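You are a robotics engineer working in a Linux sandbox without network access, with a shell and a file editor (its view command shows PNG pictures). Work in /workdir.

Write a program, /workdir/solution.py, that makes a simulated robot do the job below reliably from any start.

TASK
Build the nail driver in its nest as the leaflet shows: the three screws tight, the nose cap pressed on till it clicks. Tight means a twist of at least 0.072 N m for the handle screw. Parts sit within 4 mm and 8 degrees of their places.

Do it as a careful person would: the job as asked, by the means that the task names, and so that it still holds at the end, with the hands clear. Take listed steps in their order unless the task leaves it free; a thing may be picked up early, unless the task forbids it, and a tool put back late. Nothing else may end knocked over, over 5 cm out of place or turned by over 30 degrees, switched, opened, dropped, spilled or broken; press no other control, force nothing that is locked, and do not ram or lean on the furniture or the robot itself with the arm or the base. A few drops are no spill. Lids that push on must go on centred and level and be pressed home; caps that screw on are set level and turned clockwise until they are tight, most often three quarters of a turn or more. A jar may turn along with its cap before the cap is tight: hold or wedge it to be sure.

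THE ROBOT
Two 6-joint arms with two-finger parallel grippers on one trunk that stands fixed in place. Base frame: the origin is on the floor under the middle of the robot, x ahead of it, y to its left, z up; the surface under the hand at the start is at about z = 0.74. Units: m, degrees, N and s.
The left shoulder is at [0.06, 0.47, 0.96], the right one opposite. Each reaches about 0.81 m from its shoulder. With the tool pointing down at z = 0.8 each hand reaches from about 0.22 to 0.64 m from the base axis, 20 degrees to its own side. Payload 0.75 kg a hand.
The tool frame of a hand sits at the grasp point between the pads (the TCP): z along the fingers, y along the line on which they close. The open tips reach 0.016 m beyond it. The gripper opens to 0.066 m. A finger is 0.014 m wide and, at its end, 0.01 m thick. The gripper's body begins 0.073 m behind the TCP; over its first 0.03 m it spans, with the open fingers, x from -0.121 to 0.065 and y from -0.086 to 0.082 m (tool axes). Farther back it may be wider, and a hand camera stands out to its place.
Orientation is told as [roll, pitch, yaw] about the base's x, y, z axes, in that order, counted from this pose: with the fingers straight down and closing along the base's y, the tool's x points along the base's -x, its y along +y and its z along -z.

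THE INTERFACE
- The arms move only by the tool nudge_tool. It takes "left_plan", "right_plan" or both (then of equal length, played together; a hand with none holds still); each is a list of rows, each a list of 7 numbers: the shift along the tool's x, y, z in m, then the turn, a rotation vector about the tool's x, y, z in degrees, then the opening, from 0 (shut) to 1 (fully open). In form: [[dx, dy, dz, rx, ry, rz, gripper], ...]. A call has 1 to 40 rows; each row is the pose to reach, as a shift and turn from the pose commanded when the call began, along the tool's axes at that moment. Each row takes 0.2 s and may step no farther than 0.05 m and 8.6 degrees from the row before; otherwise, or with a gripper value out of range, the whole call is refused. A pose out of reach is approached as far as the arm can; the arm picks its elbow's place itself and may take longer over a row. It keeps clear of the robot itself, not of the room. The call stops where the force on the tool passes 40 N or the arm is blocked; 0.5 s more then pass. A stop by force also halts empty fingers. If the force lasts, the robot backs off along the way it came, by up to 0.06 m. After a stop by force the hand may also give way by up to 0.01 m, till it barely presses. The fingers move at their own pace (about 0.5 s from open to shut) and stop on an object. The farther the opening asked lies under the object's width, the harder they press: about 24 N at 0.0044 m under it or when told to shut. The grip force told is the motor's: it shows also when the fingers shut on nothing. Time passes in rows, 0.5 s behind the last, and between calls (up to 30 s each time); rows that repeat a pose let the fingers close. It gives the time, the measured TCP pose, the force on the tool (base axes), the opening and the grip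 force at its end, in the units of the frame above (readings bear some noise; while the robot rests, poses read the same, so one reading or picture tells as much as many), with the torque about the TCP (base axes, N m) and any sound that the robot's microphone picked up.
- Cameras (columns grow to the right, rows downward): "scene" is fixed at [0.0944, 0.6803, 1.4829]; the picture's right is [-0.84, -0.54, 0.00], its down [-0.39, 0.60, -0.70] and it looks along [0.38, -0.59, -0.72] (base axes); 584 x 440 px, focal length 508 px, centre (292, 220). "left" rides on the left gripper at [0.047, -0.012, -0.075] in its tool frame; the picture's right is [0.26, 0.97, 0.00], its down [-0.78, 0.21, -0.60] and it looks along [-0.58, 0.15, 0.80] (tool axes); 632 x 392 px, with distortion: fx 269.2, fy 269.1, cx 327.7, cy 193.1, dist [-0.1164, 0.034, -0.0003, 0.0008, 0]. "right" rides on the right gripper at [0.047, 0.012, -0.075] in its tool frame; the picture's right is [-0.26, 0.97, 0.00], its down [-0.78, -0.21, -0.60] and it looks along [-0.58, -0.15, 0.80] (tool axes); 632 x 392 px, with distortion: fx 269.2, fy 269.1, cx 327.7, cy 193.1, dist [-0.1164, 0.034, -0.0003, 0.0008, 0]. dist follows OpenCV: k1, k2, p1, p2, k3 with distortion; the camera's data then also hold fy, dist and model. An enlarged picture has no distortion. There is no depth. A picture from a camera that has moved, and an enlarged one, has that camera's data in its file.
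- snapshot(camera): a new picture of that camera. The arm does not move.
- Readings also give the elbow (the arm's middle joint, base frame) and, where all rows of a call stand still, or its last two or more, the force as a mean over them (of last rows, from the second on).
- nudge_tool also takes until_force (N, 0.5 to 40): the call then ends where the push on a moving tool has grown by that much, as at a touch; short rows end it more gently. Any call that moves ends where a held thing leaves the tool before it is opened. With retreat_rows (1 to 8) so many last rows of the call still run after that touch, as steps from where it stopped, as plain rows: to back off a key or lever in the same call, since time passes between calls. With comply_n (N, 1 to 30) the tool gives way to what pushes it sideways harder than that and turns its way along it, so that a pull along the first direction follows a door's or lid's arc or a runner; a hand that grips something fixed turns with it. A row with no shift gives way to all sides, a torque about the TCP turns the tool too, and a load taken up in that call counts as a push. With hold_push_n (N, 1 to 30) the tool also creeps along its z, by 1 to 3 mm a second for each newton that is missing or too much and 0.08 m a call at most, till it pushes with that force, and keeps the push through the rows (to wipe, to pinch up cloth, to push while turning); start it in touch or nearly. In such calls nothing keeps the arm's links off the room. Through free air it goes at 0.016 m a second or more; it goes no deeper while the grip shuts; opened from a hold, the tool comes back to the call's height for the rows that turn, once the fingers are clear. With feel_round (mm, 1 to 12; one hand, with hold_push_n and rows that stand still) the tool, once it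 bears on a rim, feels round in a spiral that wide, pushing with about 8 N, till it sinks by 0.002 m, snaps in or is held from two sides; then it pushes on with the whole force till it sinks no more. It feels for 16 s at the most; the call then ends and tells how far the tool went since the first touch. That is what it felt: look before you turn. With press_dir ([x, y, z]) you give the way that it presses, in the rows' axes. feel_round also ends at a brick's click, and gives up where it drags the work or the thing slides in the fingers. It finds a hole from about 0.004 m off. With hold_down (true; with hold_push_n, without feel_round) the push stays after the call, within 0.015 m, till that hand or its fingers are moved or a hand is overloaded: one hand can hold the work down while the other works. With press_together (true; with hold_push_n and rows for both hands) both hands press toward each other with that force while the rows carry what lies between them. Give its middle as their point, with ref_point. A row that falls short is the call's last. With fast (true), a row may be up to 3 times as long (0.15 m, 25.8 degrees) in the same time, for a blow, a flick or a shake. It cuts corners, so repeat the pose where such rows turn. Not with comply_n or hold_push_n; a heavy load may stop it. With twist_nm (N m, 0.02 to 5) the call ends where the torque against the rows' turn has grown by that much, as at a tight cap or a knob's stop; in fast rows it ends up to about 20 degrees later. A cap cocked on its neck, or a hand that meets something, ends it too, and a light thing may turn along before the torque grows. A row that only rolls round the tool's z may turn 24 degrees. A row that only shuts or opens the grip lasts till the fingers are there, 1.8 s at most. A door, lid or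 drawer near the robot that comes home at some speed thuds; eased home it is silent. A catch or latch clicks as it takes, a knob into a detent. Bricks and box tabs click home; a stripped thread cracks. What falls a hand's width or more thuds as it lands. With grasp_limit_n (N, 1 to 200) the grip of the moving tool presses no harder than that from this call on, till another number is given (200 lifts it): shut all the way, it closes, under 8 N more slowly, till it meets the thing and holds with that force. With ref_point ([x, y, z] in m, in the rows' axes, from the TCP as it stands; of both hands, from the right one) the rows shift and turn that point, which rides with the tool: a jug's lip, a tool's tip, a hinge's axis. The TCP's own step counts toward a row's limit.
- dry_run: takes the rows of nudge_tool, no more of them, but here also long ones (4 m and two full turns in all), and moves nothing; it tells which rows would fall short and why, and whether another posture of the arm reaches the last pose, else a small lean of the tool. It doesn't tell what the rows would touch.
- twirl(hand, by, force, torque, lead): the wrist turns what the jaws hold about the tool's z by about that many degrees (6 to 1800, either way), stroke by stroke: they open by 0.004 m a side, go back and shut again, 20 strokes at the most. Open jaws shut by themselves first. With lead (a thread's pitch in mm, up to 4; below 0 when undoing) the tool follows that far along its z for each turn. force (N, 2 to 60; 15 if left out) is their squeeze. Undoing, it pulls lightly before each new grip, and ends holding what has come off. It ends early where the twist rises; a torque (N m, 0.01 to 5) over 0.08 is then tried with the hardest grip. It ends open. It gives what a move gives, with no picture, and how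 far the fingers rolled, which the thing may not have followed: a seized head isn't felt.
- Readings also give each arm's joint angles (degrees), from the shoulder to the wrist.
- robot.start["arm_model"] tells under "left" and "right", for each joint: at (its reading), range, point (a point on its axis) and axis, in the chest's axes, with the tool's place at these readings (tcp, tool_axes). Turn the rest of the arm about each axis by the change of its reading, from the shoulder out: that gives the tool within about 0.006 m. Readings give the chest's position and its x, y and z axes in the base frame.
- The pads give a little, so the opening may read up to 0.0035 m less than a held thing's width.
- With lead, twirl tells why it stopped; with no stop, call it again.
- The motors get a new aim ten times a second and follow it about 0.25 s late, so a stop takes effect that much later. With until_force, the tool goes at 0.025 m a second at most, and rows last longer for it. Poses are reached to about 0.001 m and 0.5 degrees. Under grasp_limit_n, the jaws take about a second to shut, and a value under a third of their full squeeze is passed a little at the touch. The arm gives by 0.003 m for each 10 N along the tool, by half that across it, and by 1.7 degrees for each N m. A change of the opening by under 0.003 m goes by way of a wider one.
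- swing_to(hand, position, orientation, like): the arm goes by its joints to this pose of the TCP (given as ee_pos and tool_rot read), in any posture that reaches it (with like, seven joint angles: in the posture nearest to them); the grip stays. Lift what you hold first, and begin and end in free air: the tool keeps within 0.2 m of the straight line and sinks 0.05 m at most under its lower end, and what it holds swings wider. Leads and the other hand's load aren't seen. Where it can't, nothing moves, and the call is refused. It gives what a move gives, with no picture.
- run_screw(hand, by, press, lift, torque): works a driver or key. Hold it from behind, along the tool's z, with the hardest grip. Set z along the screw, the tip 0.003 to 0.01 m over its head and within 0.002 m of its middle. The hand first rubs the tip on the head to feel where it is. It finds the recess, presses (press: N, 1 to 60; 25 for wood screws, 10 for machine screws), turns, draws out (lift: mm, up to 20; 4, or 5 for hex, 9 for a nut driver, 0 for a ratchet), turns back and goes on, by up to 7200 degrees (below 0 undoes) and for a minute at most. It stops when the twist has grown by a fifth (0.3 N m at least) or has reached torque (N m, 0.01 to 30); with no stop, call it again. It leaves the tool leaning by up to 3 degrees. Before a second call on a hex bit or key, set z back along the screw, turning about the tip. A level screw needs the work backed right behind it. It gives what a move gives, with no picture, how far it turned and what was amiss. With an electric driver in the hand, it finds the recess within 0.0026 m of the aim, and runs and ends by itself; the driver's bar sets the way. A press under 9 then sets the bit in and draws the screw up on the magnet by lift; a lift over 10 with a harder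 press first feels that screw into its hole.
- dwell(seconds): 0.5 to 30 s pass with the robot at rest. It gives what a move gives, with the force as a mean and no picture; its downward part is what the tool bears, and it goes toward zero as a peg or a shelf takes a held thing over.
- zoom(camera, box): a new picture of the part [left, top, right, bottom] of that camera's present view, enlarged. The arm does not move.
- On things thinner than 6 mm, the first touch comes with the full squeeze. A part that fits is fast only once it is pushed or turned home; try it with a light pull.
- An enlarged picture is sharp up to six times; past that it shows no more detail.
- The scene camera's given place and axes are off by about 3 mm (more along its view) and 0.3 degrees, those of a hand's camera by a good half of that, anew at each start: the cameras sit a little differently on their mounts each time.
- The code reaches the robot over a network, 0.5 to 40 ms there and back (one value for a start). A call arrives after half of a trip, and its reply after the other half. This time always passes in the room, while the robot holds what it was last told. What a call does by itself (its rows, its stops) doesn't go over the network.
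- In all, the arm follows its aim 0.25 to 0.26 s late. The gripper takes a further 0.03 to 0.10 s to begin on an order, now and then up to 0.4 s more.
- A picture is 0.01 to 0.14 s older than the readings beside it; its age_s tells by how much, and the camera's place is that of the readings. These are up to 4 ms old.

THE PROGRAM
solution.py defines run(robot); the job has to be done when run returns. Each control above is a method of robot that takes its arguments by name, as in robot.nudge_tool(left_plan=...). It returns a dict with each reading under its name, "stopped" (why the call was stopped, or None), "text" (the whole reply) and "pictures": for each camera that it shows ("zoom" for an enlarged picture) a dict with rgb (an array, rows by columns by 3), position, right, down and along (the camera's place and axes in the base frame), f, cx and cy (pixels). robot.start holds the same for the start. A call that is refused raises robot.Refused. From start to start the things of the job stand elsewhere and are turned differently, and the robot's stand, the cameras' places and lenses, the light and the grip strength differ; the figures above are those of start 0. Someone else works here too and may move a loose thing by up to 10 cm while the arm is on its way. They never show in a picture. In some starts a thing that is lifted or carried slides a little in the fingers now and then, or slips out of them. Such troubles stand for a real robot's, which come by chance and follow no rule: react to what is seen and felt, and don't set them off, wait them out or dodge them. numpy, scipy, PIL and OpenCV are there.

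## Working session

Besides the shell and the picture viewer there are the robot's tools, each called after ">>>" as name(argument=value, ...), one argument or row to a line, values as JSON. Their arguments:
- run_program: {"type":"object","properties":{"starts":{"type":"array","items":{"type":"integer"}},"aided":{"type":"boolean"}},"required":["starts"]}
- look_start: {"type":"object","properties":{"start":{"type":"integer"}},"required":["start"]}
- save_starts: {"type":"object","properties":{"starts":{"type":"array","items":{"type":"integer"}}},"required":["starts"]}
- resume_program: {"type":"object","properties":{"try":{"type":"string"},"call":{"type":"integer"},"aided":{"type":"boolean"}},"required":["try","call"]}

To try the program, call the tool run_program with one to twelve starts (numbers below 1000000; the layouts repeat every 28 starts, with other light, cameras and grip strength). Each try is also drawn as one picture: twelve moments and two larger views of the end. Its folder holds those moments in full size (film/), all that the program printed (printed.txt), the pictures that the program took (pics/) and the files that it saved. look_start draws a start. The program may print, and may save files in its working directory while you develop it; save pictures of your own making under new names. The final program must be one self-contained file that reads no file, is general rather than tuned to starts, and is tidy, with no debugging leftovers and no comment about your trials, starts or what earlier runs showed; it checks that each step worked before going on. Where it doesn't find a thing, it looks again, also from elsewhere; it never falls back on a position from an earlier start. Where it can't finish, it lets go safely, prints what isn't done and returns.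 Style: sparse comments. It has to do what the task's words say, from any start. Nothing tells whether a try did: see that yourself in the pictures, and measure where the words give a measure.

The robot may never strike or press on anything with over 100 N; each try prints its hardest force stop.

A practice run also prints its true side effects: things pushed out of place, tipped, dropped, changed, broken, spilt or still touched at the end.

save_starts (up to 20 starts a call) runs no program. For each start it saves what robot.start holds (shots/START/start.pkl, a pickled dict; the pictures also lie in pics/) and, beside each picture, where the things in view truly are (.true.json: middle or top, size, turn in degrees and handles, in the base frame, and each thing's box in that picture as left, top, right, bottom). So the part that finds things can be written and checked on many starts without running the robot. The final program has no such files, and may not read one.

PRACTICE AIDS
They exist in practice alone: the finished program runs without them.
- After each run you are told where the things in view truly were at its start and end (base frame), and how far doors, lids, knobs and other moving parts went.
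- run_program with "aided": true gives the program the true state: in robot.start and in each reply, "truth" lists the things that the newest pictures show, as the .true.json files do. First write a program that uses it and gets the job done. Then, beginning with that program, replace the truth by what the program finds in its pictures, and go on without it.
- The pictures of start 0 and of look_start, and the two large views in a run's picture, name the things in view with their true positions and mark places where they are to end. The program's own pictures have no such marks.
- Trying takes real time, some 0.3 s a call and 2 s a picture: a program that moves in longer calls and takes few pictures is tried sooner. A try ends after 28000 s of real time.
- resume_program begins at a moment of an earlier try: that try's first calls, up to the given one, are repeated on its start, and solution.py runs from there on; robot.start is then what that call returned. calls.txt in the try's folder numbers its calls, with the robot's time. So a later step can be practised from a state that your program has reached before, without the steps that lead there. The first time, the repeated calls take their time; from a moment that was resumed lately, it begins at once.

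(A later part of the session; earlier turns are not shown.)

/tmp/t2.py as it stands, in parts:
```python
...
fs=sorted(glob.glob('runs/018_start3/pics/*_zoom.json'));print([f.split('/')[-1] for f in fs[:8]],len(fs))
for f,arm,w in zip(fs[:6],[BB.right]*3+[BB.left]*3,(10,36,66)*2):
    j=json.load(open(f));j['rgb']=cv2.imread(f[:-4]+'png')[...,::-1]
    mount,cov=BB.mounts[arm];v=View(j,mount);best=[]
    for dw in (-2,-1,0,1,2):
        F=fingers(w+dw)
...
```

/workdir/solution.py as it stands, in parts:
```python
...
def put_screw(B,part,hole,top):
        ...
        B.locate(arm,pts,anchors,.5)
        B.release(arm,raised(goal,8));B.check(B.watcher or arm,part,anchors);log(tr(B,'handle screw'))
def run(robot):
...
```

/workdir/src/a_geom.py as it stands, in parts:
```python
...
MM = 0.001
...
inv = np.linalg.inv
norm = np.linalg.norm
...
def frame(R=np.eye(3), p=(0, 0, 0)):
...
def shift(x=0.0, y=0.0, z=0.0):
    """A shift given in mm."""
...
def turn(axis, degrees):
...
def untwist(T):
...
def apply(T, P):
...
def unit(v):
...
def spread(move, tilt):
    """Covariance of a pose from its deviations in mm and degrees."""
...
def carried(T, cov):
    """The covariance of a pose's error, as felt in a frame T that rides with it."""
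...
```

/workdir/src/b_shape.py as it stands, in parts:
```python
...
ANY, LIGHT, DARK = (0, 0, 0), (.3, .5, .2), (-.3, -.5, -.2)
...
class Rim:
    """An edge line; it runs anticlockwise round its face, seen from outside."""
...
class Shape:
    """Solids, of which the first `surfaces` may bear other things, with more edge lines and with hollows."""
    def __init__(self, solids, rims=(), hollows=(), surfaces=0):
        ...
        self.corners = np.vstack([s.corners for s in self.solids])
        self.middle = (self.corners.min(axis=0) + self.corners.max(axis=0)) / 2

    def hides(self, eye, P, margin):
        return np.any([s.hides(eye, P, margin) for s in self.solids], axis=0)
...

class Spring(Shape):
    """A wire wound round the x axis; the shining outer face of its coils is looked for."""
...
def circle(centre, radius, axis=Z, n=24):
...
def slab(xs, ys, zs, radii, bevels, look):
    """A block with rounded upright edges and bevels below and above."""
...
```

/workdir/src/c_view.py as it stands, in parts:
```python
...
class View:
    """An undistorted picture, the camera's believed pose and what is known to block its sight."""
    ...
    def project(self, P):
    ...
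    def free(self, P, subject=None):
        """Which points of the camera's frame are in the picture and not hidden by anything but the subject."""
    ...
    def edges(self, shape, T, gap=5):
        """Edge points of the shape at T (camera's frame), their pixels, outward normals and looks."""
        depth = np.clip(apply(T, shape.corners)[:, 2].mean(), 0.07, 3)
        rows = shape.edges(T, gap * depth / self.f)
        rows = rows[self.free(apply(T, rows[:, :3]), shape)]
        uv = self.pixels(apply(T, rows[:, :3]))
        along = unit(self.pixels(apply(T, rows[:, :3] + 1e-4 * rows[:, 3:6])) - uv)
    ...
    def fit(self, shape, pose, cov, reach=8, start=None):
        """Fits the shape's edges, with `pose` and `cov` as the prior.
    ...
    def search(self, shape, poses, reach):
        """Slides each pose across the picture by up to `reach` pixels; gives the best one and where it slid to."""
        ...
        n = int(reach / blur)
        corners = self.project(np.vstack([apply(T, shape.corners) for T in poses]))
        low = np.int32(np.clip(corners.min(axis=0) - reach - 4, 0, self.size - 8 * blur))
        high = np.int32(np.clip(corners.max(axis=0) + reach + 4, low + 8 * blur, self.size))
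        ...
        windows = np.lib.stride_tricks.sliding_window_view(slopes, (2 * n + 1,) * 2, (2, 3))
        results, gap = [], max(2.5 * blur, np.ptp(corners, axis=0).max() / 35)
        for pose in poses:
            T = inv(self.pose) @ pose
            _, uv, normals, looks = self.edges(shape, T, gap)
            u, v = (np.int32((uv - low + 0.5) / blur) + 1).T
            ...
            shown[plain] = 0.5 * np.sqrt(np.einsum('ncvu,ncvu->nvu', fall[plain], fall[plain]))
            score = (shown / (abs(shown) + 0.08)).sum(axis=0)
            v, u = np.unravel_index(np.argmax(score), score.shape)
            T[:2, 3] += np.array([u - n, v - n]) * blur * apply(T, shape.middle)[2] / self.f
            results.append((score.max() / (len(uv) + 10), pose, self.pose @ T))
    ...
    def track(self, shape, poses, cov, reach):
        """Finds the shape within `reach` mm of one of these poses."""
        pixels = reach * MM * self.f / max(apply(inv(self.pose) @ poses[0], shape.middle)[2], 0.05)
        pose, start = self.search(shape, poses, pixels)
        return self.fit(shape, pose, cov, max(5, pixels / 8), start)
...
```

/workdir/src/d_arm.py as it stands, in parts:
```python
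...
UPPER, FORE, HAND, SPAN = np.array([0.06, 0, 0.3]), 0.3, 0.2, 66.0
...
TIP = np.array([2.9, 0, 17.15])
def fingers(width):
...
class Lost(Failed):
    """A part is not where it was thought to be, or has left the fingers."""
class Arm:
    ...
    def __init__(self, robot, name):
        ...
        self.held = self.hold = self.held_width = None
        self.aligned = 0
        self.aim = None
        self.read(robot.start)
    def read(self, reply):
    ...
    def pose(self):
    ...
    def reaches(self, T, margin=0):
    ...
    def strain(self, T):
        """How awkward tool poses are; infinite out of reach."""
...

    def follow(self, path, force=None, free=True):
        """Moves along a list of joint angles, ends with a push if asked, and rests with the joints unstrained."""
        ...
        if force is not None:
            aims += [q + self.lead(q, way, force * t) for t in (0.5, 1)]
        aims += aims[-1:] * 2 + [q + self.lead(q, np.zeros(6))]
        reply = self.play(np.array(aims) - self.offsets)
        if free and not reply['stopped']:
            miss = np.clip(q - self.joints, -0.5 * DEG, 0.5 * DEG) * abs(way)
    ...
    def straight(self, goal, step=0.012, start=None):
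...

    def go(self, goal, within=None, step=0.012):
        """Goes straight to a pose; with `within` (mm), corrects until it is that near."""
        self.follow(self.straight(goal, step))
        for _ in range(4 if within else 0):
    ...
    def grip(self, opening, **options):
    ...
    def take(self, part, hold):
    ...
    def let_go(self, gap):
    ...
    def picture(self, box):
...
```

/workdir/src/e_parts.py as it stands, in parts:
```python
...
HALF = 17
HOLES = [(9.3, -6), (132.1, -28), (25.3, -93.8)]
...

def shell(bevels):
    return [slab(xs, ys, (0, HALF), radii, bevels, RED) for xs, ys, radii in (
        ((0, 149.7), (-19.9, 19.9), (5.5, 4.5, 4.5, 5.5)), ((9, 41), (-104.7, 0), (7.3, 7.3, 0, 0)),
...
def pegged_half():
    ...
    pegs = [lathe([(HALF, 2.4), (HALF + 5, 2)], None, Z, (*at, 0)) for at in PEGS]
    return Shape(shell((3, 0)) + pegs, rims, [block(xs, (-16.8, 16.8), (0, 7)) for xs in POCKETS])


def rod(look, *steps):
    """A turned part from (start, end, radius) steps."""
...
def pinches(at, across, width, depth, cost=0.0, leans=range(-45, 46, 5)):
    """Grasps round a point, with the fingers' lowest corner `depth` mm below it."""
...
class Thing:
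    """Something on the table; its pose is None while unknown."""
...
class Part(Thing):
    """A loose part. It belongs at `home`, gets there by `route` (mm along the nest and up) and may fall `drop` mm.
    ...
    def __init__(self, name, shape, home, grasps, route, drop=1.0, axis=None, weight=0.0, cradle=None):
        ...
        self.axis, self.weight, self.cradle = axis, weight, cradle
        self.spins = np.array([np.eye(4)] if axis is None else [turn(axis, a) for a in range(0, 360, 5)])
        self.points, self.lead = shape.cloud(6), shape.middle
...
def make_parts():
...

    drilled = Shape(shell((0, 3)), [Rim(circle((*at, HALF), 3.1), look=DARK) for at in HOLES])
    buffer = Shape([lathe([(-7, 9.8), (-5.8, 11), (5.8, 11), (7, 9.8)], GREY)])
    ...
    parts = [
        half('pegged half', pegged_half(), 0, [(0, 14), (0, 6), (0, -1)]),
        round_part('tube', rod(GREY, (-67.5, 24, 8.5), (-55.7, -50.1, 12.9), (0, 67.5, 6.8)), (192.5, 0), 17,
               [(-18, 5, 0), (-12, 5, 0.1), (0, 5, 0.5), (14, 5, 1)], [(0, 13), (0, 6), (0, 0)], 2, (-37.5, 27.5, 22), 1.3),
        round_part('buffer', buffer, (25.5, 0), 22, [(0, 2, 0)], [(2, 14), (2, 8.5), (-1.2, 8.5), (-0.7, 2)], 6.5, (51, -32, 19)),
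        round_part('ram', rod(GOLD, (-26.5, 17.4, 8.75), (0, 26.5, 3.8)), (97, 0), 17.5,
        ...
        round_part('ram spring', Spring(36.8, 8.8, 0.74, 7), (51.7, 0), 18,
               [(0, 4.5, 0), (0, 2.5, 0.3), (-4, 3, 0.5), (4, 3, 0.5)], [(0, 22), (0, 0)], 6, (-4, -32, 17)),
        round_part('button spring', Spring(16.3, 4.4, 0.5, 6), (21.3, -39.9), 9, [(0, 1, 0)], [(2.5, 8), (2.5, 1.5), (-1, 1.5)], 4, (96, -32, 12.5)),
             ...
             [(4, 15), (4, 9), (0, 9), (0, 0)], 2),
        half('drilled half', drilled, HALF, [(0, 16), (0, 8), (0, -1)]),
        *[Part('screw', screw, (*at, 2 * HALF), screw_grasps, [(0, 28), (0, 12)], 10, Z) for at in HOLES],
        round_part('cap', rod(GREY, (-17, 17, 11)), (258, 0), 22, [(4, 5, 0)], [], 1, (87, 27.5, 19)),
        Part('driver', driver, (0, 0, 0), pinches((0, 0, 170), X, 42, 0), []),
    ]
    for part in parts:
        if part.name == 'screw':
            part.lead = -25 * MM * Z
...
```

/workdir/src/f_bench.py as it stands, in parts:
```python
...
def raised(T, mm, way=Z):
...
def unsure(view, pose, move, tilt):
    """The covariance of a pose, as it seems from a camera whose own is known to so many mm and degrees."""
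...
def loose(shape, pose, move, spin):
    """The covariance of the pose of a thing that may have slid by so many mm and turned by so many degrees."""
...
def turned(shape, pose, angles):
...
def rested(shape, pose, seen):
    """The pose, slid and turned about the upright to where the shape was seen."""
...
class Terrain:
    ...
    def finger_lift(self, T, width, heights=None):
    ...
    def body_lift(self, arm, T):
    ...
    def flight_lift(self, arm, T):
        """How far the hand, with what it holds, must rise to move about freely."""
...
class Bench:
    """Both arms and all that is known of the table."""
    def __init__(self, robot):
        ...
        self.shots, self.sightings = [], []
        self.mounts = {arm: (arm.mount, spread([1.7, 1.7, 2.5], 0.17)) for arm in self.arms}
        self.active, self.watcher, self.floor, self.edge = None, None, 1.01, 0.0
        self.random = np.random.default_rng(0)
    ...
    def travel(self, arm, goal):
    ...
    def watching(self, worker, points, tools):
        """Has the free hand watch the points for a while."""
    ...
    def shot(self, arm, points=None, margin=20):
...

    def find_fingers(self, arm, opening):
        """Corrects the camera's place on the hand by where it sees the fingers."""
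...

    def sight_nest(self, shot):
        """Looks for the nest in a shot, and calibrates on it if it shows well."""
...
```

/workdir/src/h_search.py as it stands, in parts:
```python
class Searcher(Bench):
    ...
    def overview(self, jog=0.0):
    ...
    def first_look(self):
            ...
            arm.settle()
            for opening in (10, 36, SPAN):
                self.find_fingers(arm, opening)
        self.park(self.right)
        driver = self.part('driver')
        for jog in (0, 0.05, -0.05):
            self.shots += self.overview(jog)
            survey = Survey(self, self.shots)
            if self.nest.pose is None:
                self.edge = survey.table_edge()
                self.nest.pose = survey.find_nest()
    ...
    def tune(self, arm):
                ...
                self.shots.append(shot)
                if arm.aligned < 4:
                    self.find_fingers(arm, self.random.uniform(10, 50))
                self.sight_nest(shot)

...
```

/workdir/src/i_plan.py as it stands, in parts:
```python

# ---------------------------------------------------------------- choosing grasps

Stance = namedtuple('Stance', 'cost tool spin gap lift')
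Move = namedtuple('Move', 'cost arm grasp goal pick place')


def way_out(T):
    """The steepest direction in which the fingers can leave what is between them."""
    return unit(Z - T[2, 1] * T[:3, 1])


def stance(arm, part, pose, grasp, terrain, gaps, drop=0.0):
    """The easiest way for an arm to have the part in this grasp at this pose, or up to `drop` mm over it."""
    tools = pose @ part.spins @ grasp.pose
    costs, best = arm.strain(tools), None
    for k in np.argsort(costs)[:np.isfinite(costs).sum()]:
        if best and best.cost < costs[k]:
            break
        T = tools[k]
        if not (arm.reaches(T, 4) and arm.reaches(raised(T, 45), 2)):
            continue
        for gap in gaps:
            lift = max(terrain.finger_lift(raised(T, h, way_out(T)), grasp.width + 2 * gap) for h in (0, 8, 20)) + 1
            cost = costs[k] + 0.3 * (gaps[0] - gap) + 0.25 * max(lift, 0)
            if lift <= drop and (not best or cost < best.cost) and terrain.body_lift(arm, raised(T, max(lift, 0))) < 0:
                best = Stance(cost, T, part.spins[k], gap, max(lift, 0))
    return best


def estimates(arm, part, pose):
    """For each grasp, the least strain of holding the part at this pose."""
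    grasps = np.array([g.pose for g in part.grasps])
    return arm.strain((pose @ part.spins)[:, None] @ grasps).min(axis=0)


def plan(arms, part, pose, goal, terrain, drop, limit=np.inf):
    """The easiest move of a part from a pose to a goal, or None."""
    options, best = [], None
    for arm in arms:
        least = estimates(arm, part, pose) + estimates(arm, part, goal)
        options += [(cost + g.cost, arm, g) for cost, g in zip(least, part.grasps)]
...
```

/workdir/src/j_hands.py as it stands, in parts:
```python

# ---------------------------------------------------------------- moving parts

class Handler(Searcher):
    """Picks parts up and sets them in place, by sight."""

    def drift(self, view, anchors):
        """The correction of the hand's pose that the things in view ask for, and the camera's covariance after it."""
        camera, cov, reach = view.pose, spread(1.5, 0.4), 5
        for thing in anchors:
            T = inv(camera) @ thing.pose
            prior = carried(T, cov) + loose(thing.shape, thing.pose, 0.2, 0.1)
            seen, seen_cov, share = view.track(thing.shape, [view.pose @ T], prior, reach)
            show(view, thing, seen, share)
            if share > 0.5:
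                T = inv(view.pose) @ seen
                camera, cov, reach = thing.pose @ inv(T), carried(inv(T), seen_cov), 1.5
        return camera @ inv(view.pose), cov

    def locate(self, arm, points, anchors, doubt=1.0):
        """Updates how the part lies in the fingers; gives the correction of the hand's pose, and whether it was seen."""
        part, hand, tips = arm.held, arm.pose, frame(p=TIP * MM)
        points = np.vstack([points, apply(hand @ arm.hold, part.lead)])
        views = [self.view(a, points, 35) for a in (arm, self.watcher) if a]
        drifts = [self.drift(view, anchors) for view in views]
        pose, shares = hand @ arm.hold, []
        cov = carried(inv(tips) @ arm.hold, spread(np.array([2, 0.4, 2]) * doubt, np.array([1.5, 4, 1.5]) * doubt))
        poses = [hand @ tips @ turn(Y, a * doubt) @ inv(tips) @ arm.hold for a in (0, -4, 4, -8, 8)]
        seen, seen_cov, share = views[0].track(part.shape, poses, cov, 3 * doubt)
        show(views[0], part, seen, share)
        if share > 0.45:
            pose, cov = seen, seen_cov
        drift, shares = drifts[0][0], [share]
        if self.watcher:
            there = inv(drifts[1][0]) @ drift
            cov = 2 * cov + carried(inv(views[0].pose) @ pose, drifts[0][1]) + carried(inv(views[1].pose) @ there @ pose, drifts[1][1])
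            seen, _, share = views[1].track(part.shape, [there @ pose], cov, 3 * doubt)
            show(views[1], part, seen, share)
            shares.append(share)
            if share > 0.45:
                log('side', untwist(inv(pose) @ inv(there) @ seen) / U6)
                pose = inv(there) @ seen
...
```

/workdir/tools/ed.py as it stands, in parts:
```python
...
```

View /tmp/m.png

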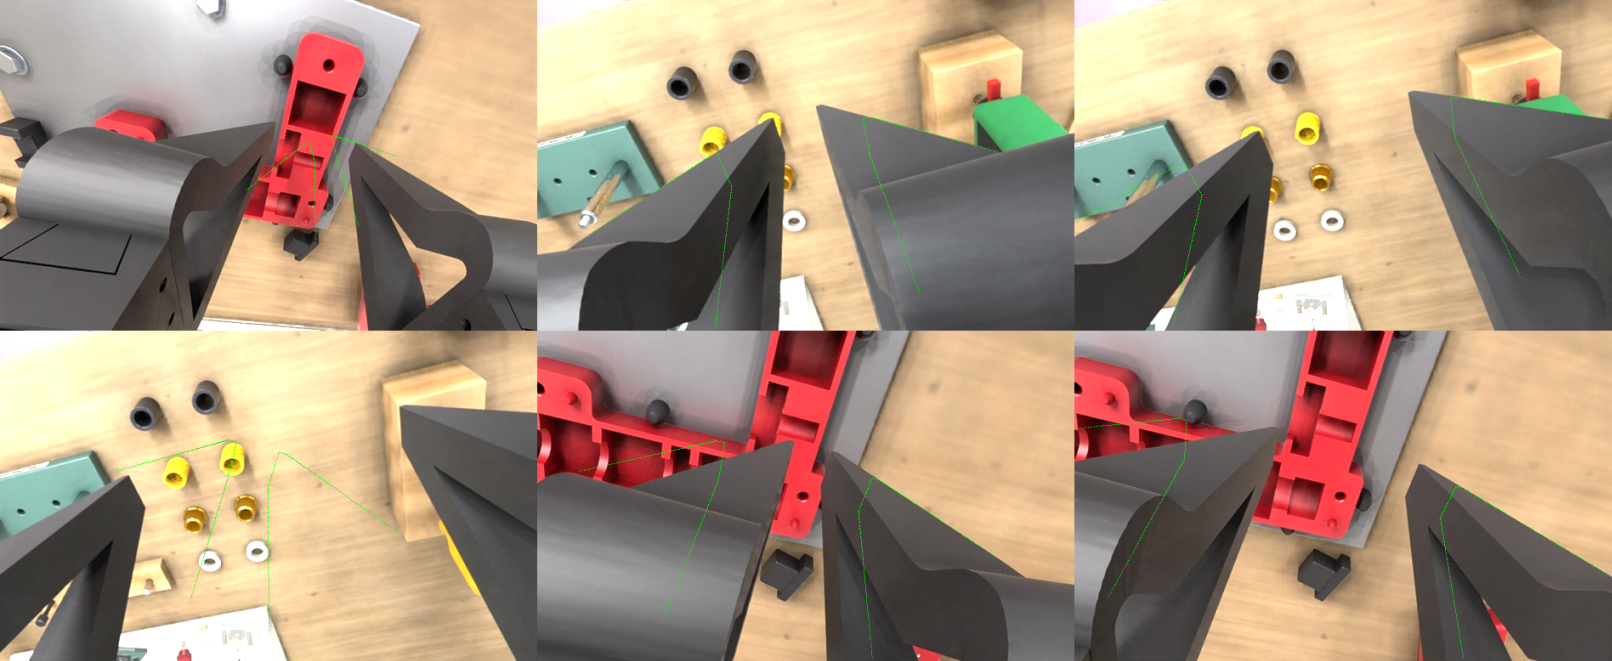

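```bash
cd /workdir; sed -i 's/zip(fs\[:6\]/zip(fs[1:7]/; s/for dw in (-2,-1,0,1,2)/for dw in (-1,0,1)/' /tmp/t2.py; python3 /tmp/t2.py
```

```text
['158_zoom.json', '160_zoom.json', '162_zoom.json', '164_zoom.json', '167_zoom.json', '169_zoom.json', '171_zoom.json', '174_zoom.json'] 55
right 10 -1 0.68 [ 0.32  0.8  -0.81 -0.03 -0.08  0.02]
right 10 0 0.96 [-0.07  0.36 -0.23  0.11 -0.06 -0.08]
right 10 1 0.83 [-1.43  0.27  2.52 -0.07 -0.04  0.06]
right 36 -1 0.90 [ 0.87  0.59 -2.59  0.1  -0.02 -0.15]
right 36 0 0.95 [-0.47  0.22  0.72  0.08 -0.02 -0.13]
right 36 1 0.96 [-1.73 -0.14  3.73  0.09 -0.02 -0.14]
right 66 -1 0.93 [-0.23  0.3   0.13  0.08  0.02 -0.11]
right 66 0 0.93 [-0.91  0.1   1.76  0.08  0.02 -0.12]
right 66 1 0.93 [-1.59 -0.1   3.4   0.07  0.02 -0.13]
left 10 -1 0.70 [-0.68  0.74 -0.97  0.01 -0.01 -0.04]
left 10 0 0.60 [-1.26  0.48  0.39  0.02 -0.01 -0.01]
left 10 1 0.59 [-1.23 -0.02  0.32  0.03 -0.01 -0.01]
left 36 -1 0.64 [ 0.34 -0.53 -3.42 -0.06 -0.03  0.03]
left 36 0 0.65 [-0.98 -0.16 -0.22 -0.05 -0.02  0.02]
left 36 1 0.68 [-2.32  0.2   2.98 -0.02  0.    0.  ]
left 66 -1 0.79 [-2.54  1.3   3.72 -0.09  0.01  0.07]
left 66 0 0.79 [-3.25  1.53  5.38 -0.09  0.    0.06]
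left 66 1 0.78 [-3.97  1.74  7.09 -0.06  0.01  0.07]
```

```bash
cd /workdir; cat > /tmp/t2.py <<'E'
exec(open('/workdir/tools/vdev.py').read())
rows=[]
for f in sorted(glob.glob('runs/015_start3/v*.pkl')+glob.glob('runs/017_start3/v*.pkl')):
    v=loadview(f);w,hand=v.rec['blockers'][0];F=v.blockers[0][0]
    arm=BB.left if (inv(hand)@v.pose)[1,3]<0 else BB.right
    mount,cov=BB.mounts[arm];hand=v.pose@inv(mount)
    T,c,share=max((v.fit(F,hand,carried(inv(mount),4*cov),8,v.search(F,[hand@shift(z=z)],30)[1]) for z in (-6,-2,2,6)),key=lambda r:r[2])
    if share>.75: rows.append((arm.name,round(w,1),round(share,2),((apply(inv(hand)@T,TIP*MM))/MM-TIP).round(1).tolist(),f[-9:-4]))
for r in sorted(rows)[:45]: print(*r)
E
python3 /tmp/t2.py
```

```text
left 31.7 0.96 [-0.5, -0.3, -2.3] v0113
left 31.7 0.96 [-0.5, -0.3, -2.3] v0119
left 31.7 0.96 [-0.5, -0.3, -2.2] v0107
left 31.7 0.98 [-2.8, 1.5, 4.0] v0142
left 37.6 0.92 [-0.4, -0.6, -2.7] v0152
left 37.9 0.91 [-0.8, -0.5, -1.6] v0129
left 43.8 0.91 [-0.5, -0.8, -2.4] v0131
left 43.9 0.86 [-2.9, 1.5, 4.7] v0097
right 7.3 0.82 [0.4, 0.5, -1.7] v0258
right 7.8 0.83 [0.1, 0.5, -1.1] v0170
right 7.8 0.83 [0.2, 0.5, -1.5] v0189
right 7.8 0.86 [-0.3, 0.3, -0.1] v0165
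right 7.8 0.87 [-0.2, 0.4, -0.5] v0187
right 7.8 0.87 [0.9, 0.7, -3.0] v0180
right 7.8 0.89 [-0.4, 0.3, 0.1] v0196
right 7.8 0.99 [-0.6, 0.2, 0.6] v0162
right 7.9 0.79 [-1.4, 0.1, 2.7] v0235
right 7.9 0.8 [-1.1, 0.2, 1.9] v0228
right 7.9 0.82 [-1.2, 0.2, 2.2] v0217
right 7.9 0.88 [-1.5, 0.1, 2.7] v0222
right 7.9 0.91 [-0.8, 0.2, 1.0] v0265
right 7.9 0.92 [-0.9, 0.2, 1.4] v0277
right 7.9 0.93 [-0.4, 0.3, 0.1] v0284
right 7.9 0.93 [-0.2, 0.5, -0.6] v0177
right 7.9 0.99 [-0.9, 0.2, 1.4] v0259
right 7.9 0.99 [-0.6, 0.3, 0.6] v0253
right 7.9 1.0 [-0.7, 0.2, 1.0] v0271
right 13.6 0.98 [-1.9, -0.2, 4.1] v0266
right 13.8 0.95 [-1.6, -0.1, 3.2] v0288
right 13.8 1.0 [-1.8, -0.2, 3.7] v0200
right 16.1 0.94 [-0.7, 0.2, 0.7] v0141
right 21.0 0.97 [-1.9, -0.2, 4.1] v0241
right 21.0 1.0 [-1.8, -0.2, 3.9] v0156
right 22.1 0.86 [1.5, 1.5, -5.0] v0150
right 22.2 0.82 [1.9, 1.5, -6.1] v0236
right 22.9 0.78 [1.4, 1.5, -4.8] v0212
right 29.0 0.9 [1.6, 1.8, -5.2] v0132
right 29.3 0.93 [-1.0, 0.1, 1.9] v0180
right 29.8 0.9 [-1.0, 0.0, 2.0] v0214
right 33.8 0.97 [-0.8, 0.1, 1.6] v0152
```

```bash
cd /workdir; cat > /tmp/t3.py <<'E'
exec(open('/workdir/tools/vdev.py').read())
ims=[]
for f in ('runs/015_start3/v0107.pkl','runs/017_start3/v0142.pkl','runs/015_start3/v0097.pkl','runs/015_start3/v0150.pkl'):
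    v=loadview(f);w,hand=v.rec['blockers'][0];F=v.blockers[0][0]
    arm=BB.left if (inv(hand)@v.pose)[1,3]<0 else BB.right
    mount,cov=BB.mounts[arm];hand=v.pose@inv(mount)
    c=v.project(apply(hand,TIP*MM));s=v.f*.035/.1;k=450/s
    M=np.array([[k,0,450-k*c[0]],[0,k,170-k*c[1]]]);im=cv2.warpAffine(np.clip(v.rgb*2.2,0,255).astype(np.uint8),M,(900,450),flags=cv2.INTER_CUBIC)
    for z,col in ((-5,(0,255,0)),(5,(255,255,0))):
        T,cc,share=v.fit(F,hand,carried(inv(mount),4*cov),8,v.search(F,[hand@shift(z=z)],30)[1]);print(f,w,share,(apply(inv(hand)@T,TIP*MM))/MM-TIP)
        for p in v.edges(F,inv(v.pose)@T,3)[1]: cv2.circle(im,tuple(np.int32(M@np.r_[p,1]+.5).tolist()),1,col,-1)
    ims.append(im)
cv2.imwrite('/tmp/m.png',np.vstack([np.hstack(ims[:2]),np.hstack(ims[2:])])[...,::-1])
E
python3 /tmp/t3.py
```

```text
runs/015_start3/v0107.pkl 31.7 0.9598021060891624 [-0.54 -0.32 -2.18]
runs/015_start3/v0107.pkl 31.7 0.9328876960134908 [-2.82  1.41  4.29]
runs/017_start3/v0142.pkl 31.7 0.9243697478991597 [-0.4  -0.31 -2.72]
runs/017_start3/v0142.pkl 31.7 0.9803921568627451 [-2.78  1.46  3.99]
runs/015_start3/v0097.pkl 43.9 0.8580645161290322 [-2.93  1.49  4.66]
runs/015_start3/v0097.pkl 43.9 0.8580664562590078 [-2.94  1.49  4.68]
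runs/015_start3/v0150.pkl 22.1 0.8135529689184277 [-1.11  0.03  1.93]
runs/015_start3/v0150.pkl 22.1 0.8138404506138474 [-1.12  0.03  1.95]
```

View /tmp/m.png

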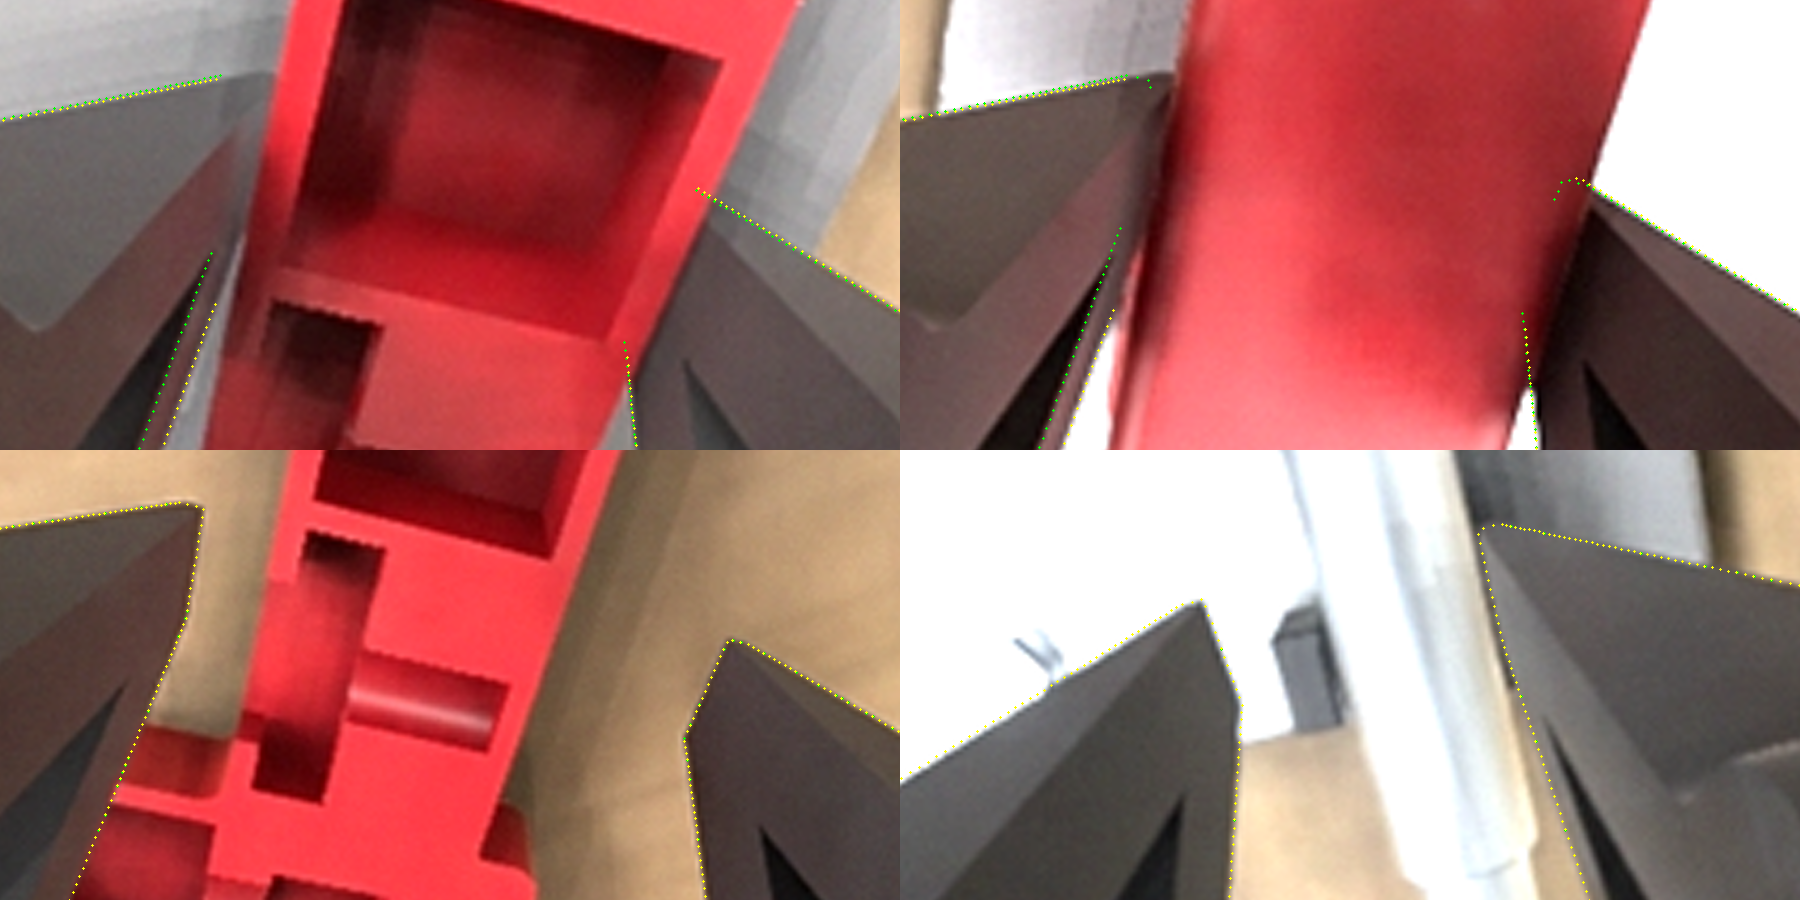

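```bash
cd /workdir; python3 - <<'E'
exec(open('tools/ed.py').read())
between('f_bench.py','    def find_fingers','    def sight_nest','''    def find_fingers(self, arm, shots):
        """Corrects the camera's place on the hand by the open fingers, which alone stay sharp in the mean of the shots."""
        shots = [shot for shot in shots if shot.arm is arm]
        mean = np.uint8(np.mean([shot.picture['rgb'] for shot in shots], axis=0))
        view, shape = View({**shots[0].picture, 'rgb': mean}, arm.mount), fingers(np.median([shot.width for shot in shots]))
        cov = carried(inv(arm.mount), spread([2, 2, 4], 0.17))
        fits = [view.fit(shape, np.eye(4), cov, 6, view.search(shape, [shift(z=z)], 30)[1]) for z in range(-9, 10, 3)]
        T, _, share = max(fits, key=lambda fit: fit[2])
        log('fingers', arm.name, np.array([f[2] for f in fits]), untwist(T)[:3] / MM)
        if share > 0.6:
            arm.mount = inv(T) @ arm.mount

''')
sub('f_bench.py',"        self.mounts = {arm: (arm.mount, spread([1.7, 1.7, 2.5], 0.17)) for arm in self.arms}\n","")
sub('d_arm.py',"        self.aligned = 0\n","")
sub('h_search.py','''            for opening in (10, 36, SPAN):
                self.find_fingers(arm, opening)
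''','')
sub('h_search.py','''                if arm.aligned < 4:
                    self.find_fingers(arm, self.random.uniform(10, 50))
''','')
sub('h_search.py','''            self.shots += self.overview(jog)
''','''            self.shots += self.overview(jog)
            for arm in self.arms:
                self.find_fingers(arm, self.shots)
''')
E
cat > /tmp/t2.py <<'E'
exec(open('/workdir/tools/sdev.py').read())
log=print
for s in list(LOGS)[:13]:
    B,T=load(s);N=Bench(Stub())
    for a,n in zip(B.arms,N.arms):
        old=untwist(a.mount@inv(n.mount))[:3]/MM;a.mount=n.mount
        print(s,-old,end=' ');B.find_fingers(a,[x for x in B.shots if x.picture['f']==B.shots[0].picture['f'] or 1])
E
python3 /tmp/t2.py
```

```text
28 [-1.04  1.6   0.22] fingers left [0.39 0.32 1.   1.   1.   1.   1.  ] [-1.    1.6   0.14]
28 [-0.47 -0.93 -0.69] fingers right [0.32 0.3  1.   1.   1.   1.   1.  ] [-0.42 -0.92 -0.84]
29 [ 1.   -2.46  0.3 ] fingers left [0.29 1.   1.   1.   1.   1.   1.  ] [ 1.02 -2.45  0.24]
29 [ 0.4  -0.4   1.41] fingers right [0.4  0.16 0.49 1.   1.   1.   1.  ] [ 0.43 -0.36  1.29]
30 [0.84 1.16 0.37] fingers left [0.35 0.44 1.   1.   1.   1.   1.  ] [0.88 1.16 0.3 ]
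30 [ 0.82 -0.53  0.95] fingers right [0.59 0.33 1.   1.   1.   1.   1.  ] [ 0.85 -0.51  0.88]
31 [ 0.27  0.78 -1.44] fingers left [1. 1. 1. 1. 1. 1. 1.] [ 0.31  0.8  -1.53]
31 [-0.79  0.87 -1.12] fingers right [0.08 0.29 1.   1.   1.   1.   1.  ] [-0.74  0.9  -1.28]
32 [ 1.99 -2.45 -2.07] fingers left [0.32 0.47 1.   1.   1.   0.93 0.74] [ 2.02 -2.43 -2.19]
32 [-3.41 -0.75  1.18] fingers right [0.34 0.22 1.   1.   1.   1.   1.  ] [-3.38 -0.72  1.08]
35 [-0.07 -0.36  1.45] fingers left [0.44 0.44 1.   1.   1.   1.   1.  ] [-0.05 -0.36  1.42]
35 [ 1.86 -0.75 -1.35] fingers right [1.  0.1 1.  1.  1.  1.  1. ] [ 1.88 -0.73 -1.42]
36 [-0.84 -1.41  1.66] fingers left [0.59 1.   1.   1.   1.   1.   1.  ] [-0.8  -1.41  1.56]
36 [-1.59 -0.2   2.11] fingers right [0.38 0.36 1.   1.   1.   1.   1.  ] [-1.56 -0.17  2.05]
39 [-0.3  0.2  0.4] fingers left [1. 1. 1. 1. 1. 1. 1.] [-0.26  0.22  0.28]
39 [ 0.61  0.95 -2.04] fingers right [0.5  0.18 1.   1.   1.   1.   1.  ] [ 0.61  0.99 -2.06]
43 [ 0.48 -0.88 -1.31] fingers left [1. 1. 1. 1. 1. 1. 1.] [ 0.52 -0.86 -1.41]
43 [-0.17 -0.89 -0.48] fingers right [0.4  0.32 1.   1.   1.   1.   1.  ] [-0.15 -0.87 -0.58]
44 [ 0.48 -0.17  0.28] fingers left [0.45 0.45 1.   1.   1.   1.   1.  ] [ 0.51 -0.17  0.18]
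44 [ 1.15  1.04 -0.04] fingers right [0.31 0.1  1.   1.   1.   1.   1.  ] [ 1.16  1.07 -0.11]
49 [ 1.66  1.95 -2.2 ] fingers left [1. 1. 1. 1. 1. 1. 1.] [ 1.73  1.96 -2.45]
49 [ 1.71 -0.66  1.05] fingers right [1.   1.   0.46 1.   1.   1.   1.  ] [ 1.74 -0.63  0.96]
52 [ 2.04  0.83 -1.68] fingers left [1. 1. 1. 1. 1. 1. 1.] [ 2.08  0.85 -1.86]
52 [-1.53  0.74  1.45] fingers right [0.15 0.04 1.   1.   1.   1.   1.  ] [-1.5   0.77  1.34]
55 [ 1.73 -0.62  0.23] fingers left [0.29 1.   1.   1.   1.   1.   1.  ] [ 1.77 -0.61  0.08]
55 [ 0.39 -0.22  2.32] fingers right [0.64 0.44 1.   1.   1.   1.   1.  ] [ 0.41 -0.17  2.16]
```

```bash
cd /workdir
python3 - <<'E'
exec(open('tools/ed.py').read())
sub('b_shape.py','''        self.middle = (self.corners.min(axis=0) + self.corners.max(axis=0)) / 2
''','''        self.middle = (self.corners.min(axis=0) + self.corners.max(axis=0)) / 2
        self.members = [(self, np.eye(4))]
''')
sub('b_shape.py','class Spring(Shape):','''class Group:
    """Shapes that are looked for together, from (shape, pose) pairs."""

    def __init__(self, members):
        self.members = members
        self.corners = np.vstack([apply(T, shape.corners) for shape, T in members])
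        self.middle = self.corners.mean(axis=0)


class Spring(Shape):''')
between('c_view.py','        depth = np.clip(apply(T, shape.corners)','        uv = self.pixels(apply(T, rows','''        step, rows = gap * np.clip(apply(T, shape.corners)[:, 2].mean(), 0.07, 3) / self.f, []
        for member, M in shape.members:
            line = member.edges(T @ M, step)
            line = line[self.free(apply(T @ M, line[:, :3]), member)]
            rows.append(np.c_[apply(M, line[:, :3]), line[:, 3:6] @ M[:3, :3].T, line[:, 6:]])
        rows = np.vstack(rows)
''')
sub('c_view.py','''        corners = self.project(np.vstack([apply(T, shape.corners) for T in poses]))
''','''        corners = np.clip(self.project(np.vstack([apply(T, shape.corners) for T in poses])), 0, self.size)
        near = 1 - 0.1 * np.sum((np.mgrid[-n:n + 1, -n:n + 1] / max(n, 1)) ** 2, axis=0)
''')
sub('c_view.py',"score = (shown / (abs(shown) + 0.08)).sum(axis=0)","score = (shown / (abs(shown) + 0.08)).sum(axis=0) * near")
sub('c_view.py',"np.ptp(corners, axis=0).max() / 35)","np.ptp(corners, axis=0).max() / 50)")
sub('c_view.py',"T[:2, 3] += np.array([u - n, v - n]) * blur * apply(T, shape.middle)[2] / self.f","T[:2, 3] += np.array([u - n, v - n]) * blur * (apply(T, P)[:, 2].mean() if len(P) else 0) / self.f")
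sub('c_view.py',"            _, uv, normals, looks = self.edges(shape, T, gap)","            P, uv, normals, looks = self.edges(shape, T, gap)")
between('c_view.py','        pixels = reach * MM * self.f / max(','        pose, start = self.search','''        T = inv(self.pose) @ poses[0]
        depths = apply(T, self.edges(shape, T, 12)[0])[:, 2]
        pixels = reach * MM * self.f / max(depths.mean() if len(depths) else 0.2, 0.05)
''')
sub('d_arm.py','def follow(self, path, force=None, free=True):','def follow(self, path, force=None, seconds=0.4, free=True):')
sub('d_arm.py','''for t in (0.5, 1)]
        aims += aims[-1:] * 2 + [q''','''for t in (0.25, 0.5, 0.75, 1)]
        aims += aims[-1:] * round(seconds / 0.2) + [q''')
sub('d_arm.py',"if free and not reply['stopped']:","if free and force is None and not reply['stopped']:")
sub('d_arm.py','''    def go(self, goal, within=None, step=0.012):
        """Goes straight to a pose; with `within` (mm), corrects until it is that near."""
        self.follow(self.straight(goal, step))''','''    def go(self, goal, within=None, step=0.012, free=True):
        """Goes straight to a pose; with `within` (mm), corrects until it is that near."""
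        self.follow(self.straight(goal, step), free=free)''')
sub('e_parts.py','def rod(','''CLOSED = Shape(shell(2 * HALF, (3, 3)), [Rim(circle((*at, 2 * HALF), 3.1), look=DARK) for at in HOLES])


def rod(''')
sub('e_parts.py','''def shell(bevels):
    return [slab(xs, ys, (0, HALF),''','''def shell(height, bevels):
    return [slab(xs, ys, (0, height),''')
sub('e_parts.py','shell((3, 0))','shell(HALF, (3, 0))');sub('e_parts.py','shell((0, 3))','shell(HALF, (0, 3))')
sub('e_parts.py','''        self.spins = np.array(''','''        self.spins = self.plays = np.array(''')
sub('e_parts.py',"Part('driver', driver, (0, 0, 0), pinches((0, 0, 170), X, 42, 0), []),","Part('driver', driver, (0, 0, 0), sum((pinches((0, 0, 168), way, 41, 4, 0, range(-65, 66, 5)) for way in (X, Y)), []), [], weight=2.5),")
sub('e_parts.py',"    for part in parts:\n","    parts[-1].plays, parts[-1].lead = parts[-3].spins, np.zeros(3)\n    for part in parts:\n")
sub('e_parts.py',"[(0, 28), (0, 12)], 10, Z)","[(0, 28), (0, 21.5), (0, 11)], 12, Z)")
sub('e_parts.py',"[(0, 14), (0, 6), (0, -1)]","[(0, 14), (0, 5), (0, -1)]")
sub('e_parts.py',"[(0, 13), (0, 6), (0, 0)]","[(0, 14), (0, 0)]")
sub('e_parts.py',"[(2, 14), (2, 8.5), (-1.2, 8.5), (-0.7, 2)]","[(2, 13), (2, 7), (-1, 7), (-0.5, 2)]")
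sub('e_parts.py',"[(0, 22), (0, 0)], 6, (-4","[(0, 21), (0, 13), (0, 0)], 6, (-4")
sub('e_parts.py',"[(0, 16), (0, 8), (0, -1)]","[(0, 16), (0, 8), (0, 2), (0, -1)]")
open('src/i_plan.py','w').write('''
# ---------------------------------------------------------------- choosing grasps

Stance = namedtuple('Stance', 'cost tool spin gap lift')
Move = namedtuple('Move', 'cost arm grasp pick places')


def way_out(T):
    """The steepest direction in which the fingers can leave what is between them."""
    return unit(Z - T[2, 1] * T[:3, 1])


def stance(arm, pose, spins, grasp, terrain, gaps, drop=0.0):
    """The easiest way for an arm to have a part in this grasp at this pose, or up to `drop` mm over it."""
    tools = pose @ spins @ grasp.pose
    costs, best = arm.strain(tools), None
    for k in np.argsort(costs)[:np.isfinite(costs).sum()]:
        if best and best.cost < costs[k]:
            break
        T = tools[k]
        if not (arm.reaches(T, 4) and arm.reaches(raised(T, 45), 2)):
            continue
        for gap in gaps:
            lift = max(terrain.finger_lift(raised(T, h, way_out(T)), grasp.width + 2 * gap) for h in (0, 8, 20)) + 1
            cost = costs[k] + 0.3 * (gaps[0] - gap) + 0.25 * max(lift, 0)
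            if lift <= drop and (not best or cost < best.cost) and terrain.body_lift(arm, raised(T, max(lift, 0))) < 0:
                best = Stance(cost, T, spins[k], gap, max(lift, 0))
    return best


def estimates(arm, part, pose, spins):
    """For each grasp, the least strain of holding the part at this pose."""
    return arm.strain((pose @ spins)[:, None] @ np.array([g.pose for g in part.grasps])).min(axis=0)


def plan(arms, part, pose, goals, terrain, limit=np.inf):
    """The easiest way to take a part from a pose and hold it at each of the goals, or None."""
    options, best = [], None
    for arm in arms:
        least = estimates(arm, part, pose, part.spins) + sum(estimates(arm, part, goal, part.plays) for goal in goals)
        options += [(cost + g.cost, arm, g) for cost, g in zip(least, part.grasps)]
    for least, arm, grasp in sorted(options, key=lambda o: o[0]):
        if least >= limit:
            break
        stances = [stance(arm, pose, part.spins, grasp, terrain, (min(6, (SPAN - grasp.width) / 2), 3))]
        for goal in goals:
            stances.append(stances[-1] and stance(arm, goal, part.plays, grasp, terrain, (3,), part.drop))
        if stances[-1] and grasp.cost + sum(s.cost for s in stances) < limit:
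            limit = grasp.cost + sum(s.cost for s in stances)
            best = Move(limit, arm, grasp, stances[0], stances[1:])
    return best
''')
open('src/j_hands.py','w').write('''
# ---------------------------------------------------------------- moving parts

TIPS = frame(p=TIP * MM)


class Handler(Searcher):
    """Picks parts up and sets them in place, by sight."""

    def drift(self, view, anchors):
        """The correction of the hand's pose that the things in view ask for, and the camera's covariance after it."""
        camera, cov = view.pose, spread(2.5, 0.6)
        for things, reach in ((anchors, 9), (anchors[1:], 1))[:len(anchors)]:
            first = things[0]
            group, T = Group([(t.shape, inv(first.pose) @ t.pose) for t in things]), inv(camera) @ first.pose
            prior = carried(T, cov) + loose(group, first.pose, 0.3, 0.15)
            seen, seen_cov, share = view.track(group, [view.pose @ T], prior, reach)
            show(view, Thing(first.name, group), seen, share)
            if share > 0.45:
                T = inv(view.pose) @ seen
                camera, cov = first.pose @ inv(T), carried(inv(T), seen_cov)
        return camera @ inv(view.pose), cov

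    def locate(self, arm, anchors=(), doubt=1.0):
        """Updates how the part lies in the fingers; gives the correction of the hand's pose."""
        part, hand = arm.held, arm.pose
        points = apply(hand @ arm.hold, part.shape.corners)
        own = self.view(arm, points, 30)
        drift, own_cov = self.drift(own, anchors)
        pose = hand @ arm.hold
        cov = carried(inv(TIPS) @ arm.hold, spread(np.array([2, 0.5, 2]) * doubt, np.array([1.5, 4, 1.5]) * doubt))
        poses = [hand @ TIPS @ turn(Y, a * doubt) @ inv(TIPS) @ arm.hold for a in (0, -4, 4, -8, 8)]
        seen, seen_cov, share = own.track(part.shape, poses, cov, 3 * doubt)
        show(own, part, seen, share)
        shares = [share]
        if share > 0.45:
            pose, cov = seen, seen_cov
        if self.watcher:
            side = self.view(self.watcher, points[norm(points - apply(pose, part.lead), axis=1) < 0.1], 35)
            side_drift, side_cov = self.drift(side, anchors)
            there = inv(side_drift) @ drift
            cov = 2 * cov + carried(inv(own.pose) @ pose, own_cov) + carried(inv(side.pose) @ there @ pose, side_cov)
            seen, _, share = side.track(part.shape, [there @ pose], cov, 1 + 3 * doubt)
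            show(side, part, seen, share)
            shares.append(share)
            if share > 0.45:
                pose = inv(there) @ seen
        DEV['held'] = np.array(shares), untwist(inv(hand @ TIPS) @ pose @ inv(arm.hold) @ TIPS) / U6
        arm.hold = inv(hand) @ pose
        return drift

    def sight(self, arm, part):
        """Takes a close look at a part that is about to be picked; None if it is not there."""
        view = self.view(arm, apply(part.pose, part.shape.corners), 25)
        if part.cradled:
            drift = self.drift(view, [self.board])[0]
            poses, reach = [inv(drift) @ part.pose], 3
            cov = spread([1.5, 0.7, 0.5], [0.1, 0.5, 0.7])
        else:
            poses, reach = turned(part.shape, part.pose, (0, -5, 5)), 8
            cov = loose(part.shape, part.pose, 4, 4) + unsure(view, part.pose, 0.7, 0.2)
        seen, _, share = view.track(part.shape, poses, cov, reach)
        show(view, part, seen, share)
        log('sight', part.name, '%.2f' % share, untwist(inv(part.pose) @ seen) / U6)
        return seen if share > 0.4 else None

    def pick(self, part, move, lift=25):
        arm, grasp, stance = move.arm, move.grasp, move.pick
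        arm.opening = grasp.width + 2 * stance.gap
        terrain, way = self.terrain(), way_out(stance.tool)
        height = next((h for h in range(35, 200, 5) if terrain.flight_lift(arm, raised(stance.tool, h, way)) < 0), 200)
        self.travel(arm, raised(stance.tool, height, way))
        seen = self.sight(arm, part)
        if seen is None:
            raise Lost(part)
        pose = rested(part.shape, part.pose, seen)
        tool = pose @ stance.spin @ grasp.pose
        arm.go(raised(tool, 16, way), 1.2)
        arm.go(tool, 1.2, 0.005)
        miss = arm.miss(tool)
        arm.grip(0)
        log('pick miss', miss, 'width %.1f' % arm.width)
        if not grasp.width - 5 < arm.width < grasp.width + 2:
            arm.grip(grasp.width + 2 * stance.gap)
            arm.go(raised(tool, height, way))
            raise Lost(part)
        hold = inv(arm.pose) @ pose @ stance.spin
        hold = shift(y=-(hold @ grasp.pose)[1, 3] / MM) @ hold
        arm.take(part, hold)
        part.pose, part.cradled = None, False
        arm.go(raised(arm.pose, lift))
        self.locate(arm)
        log('lifted', *DEV['held'])

    def align(self, arm, target, anchors, back, within=0.9):
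        """Brings the held part to a pose by sight; gives the way from true poses to the hand's own there."""
        for _ in range(5):
            arm.go(back @ target @ inv(arm.hold), within)
            back = inv(self.locate(arm, anchors, 0.5))
            miss = arm.miss(back @ target @ inv(arm.hold))
            log('align', miss @ self.nest.pose[:3, :3], *DEV['held'])
            if norm(miss * (1, 1, 0.4)) < within:
                break
        return back

    def release(self, arm, pose):
        part, way = arm.held, way_out(arm.pose)
        arm.let_go(3)
        part.pose = pose
        if self.watcher: show(self.view(self.watcher, apply(pose, part.shape.corners), 35), part, pose, arm.width)
        arm.go(raised(arm.pose, 35, way), step=0.007)

    def insert(self, part, move, goal, anchors):
        """Lowers the held part along its route, and starts over where it catches on something."""
        arm, place = move.arm, move.places[0]
        route = [raised(raised(goal @ place.spin, x, self.nest.pose[:3, 0]), max(z, place.lift)) for x, z in part.route]
        tools = [T @ inv(arm.hold) for T in (raised(route[0], 8), route[-1], raised(route[0], 35))]
        self.travel(arm, tools[0])
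        points = apply(route[0], part.lead) + np.outer((2, 8), Z * MM)
        with self.watching(arm, points, tools):
            back = inv(self.locate(arm, anchors))
            log('over', self.watcher and self.watcher.name, *DEV['held'])
            for attempt in range(8):
                back = self.align(arm, route[0], anchors, back)
                for target in route[1:]:
                    arm.go(back @ target @ inv(arm.hold), step=0.004, free=False)
                    back = inv(self.locate(arm, anchors, 0.5))
                    high = (apply(arm.pose @ arm.hold, part.shape.corners) - apply(back @ target, part.shape.corners))[:, 2] / MM
                    log('step', arm.miss(back @ target @ inv(arm.hold)) @ self.nest.pose[:3, :3], 'high %.1f %.1f' % (high.min(), high.max()), *DEV['held'])
                    if high.max() > 3:
                        arm.go(raised(arm.pose, (route[0][2, 3] - target[2, 3]) / MM - high.min()))
                        break
                else:
                    break
            self.release(arm, goal)
            return self.check([a for a in (arm, self.watcher) if a], part, anchors)

    def check(self, arms, part, anchors):
        """Where a part that was just set down lies."""
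        pose, cov = part.pose, carried(frame(p=-part.shape.middle), spread(2, 3))
        for arm in arms:
            view = self.view(arm, apply(part.pose, part.shape.corners), 35)
            drift, camera_cov = self.drift(view, anchors)
            prior = cov + carried(inv(view.pose) @ inv(drift) @ pose, camera_cov)
            seen, seen_cov, share = view.track(part.shape, [inv(drift) @ pose], prior, 5)
            show(view, part, seen, share)
            if share > 0.45:
                pose, cov = drift @ seen, 2 * seen_cov
            log('check', part.name, '%.2f' % share, untwist(inv(part.pose) @ pose) / U6)
        return pose
''')
E
cat > /tmp/x3.py <<'E'
def tr(B,name): return [(t['centre'],t.get('tilt'),t.get('yaw')) for t in B.robot.truth if name in t['name']]
def put(B,part,goal,anchors):
    move=plan(B.arms,part,part.pose,[goal],B.terrain(part))
    log('PLAN',part.name,move and (move.arm.name,round(float(move.cost),2),move.pick.gap,round(float(move.places[0].lift),1),move.places[0].tool[2,:3]))
    B.pick(part,move);seen=B.insert(part,move,goal,anchors)
    log('TRUTH',tr(B,{'pegged half':'pegged','drilled half':'drilled','ram':'brass','button':'release','screw':'handle screw'}.get(part.name,part.name)))
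    return seen
def run(robot):
    B=begin(robot,Handler)
    try:
        B.first_look()
        checkpoint(B,'looked')
        half=B.parts[0]
        for part in B.parts[:8]:
            seen=put(B,part,(B.nest.pose if part is half else half.pose)@part.home,[B.nest]+[half]*(part is not half))
            if part is half: half.pose=rested(half.shape,half.pose,seen)
            checkpoint(B,part.name.replace(' ','_'))
        half.shape=CLOSED;half.relief=None,[]
        for p in B.parts[2:8]: p.pose=None
        for part in B.parts[8:11]:
            part.pose=rested(part.shape,raised(half.pose@part.home,4.8),put(B,part,half.pose@part.home,[B.nest,half]))
        checkpoint(B,'screws')
    except Exception:
        log(traceback.format_exc())
E
tools/build.sh tools/harness.py /tmp/x3.py
```

```text
(no output)
```

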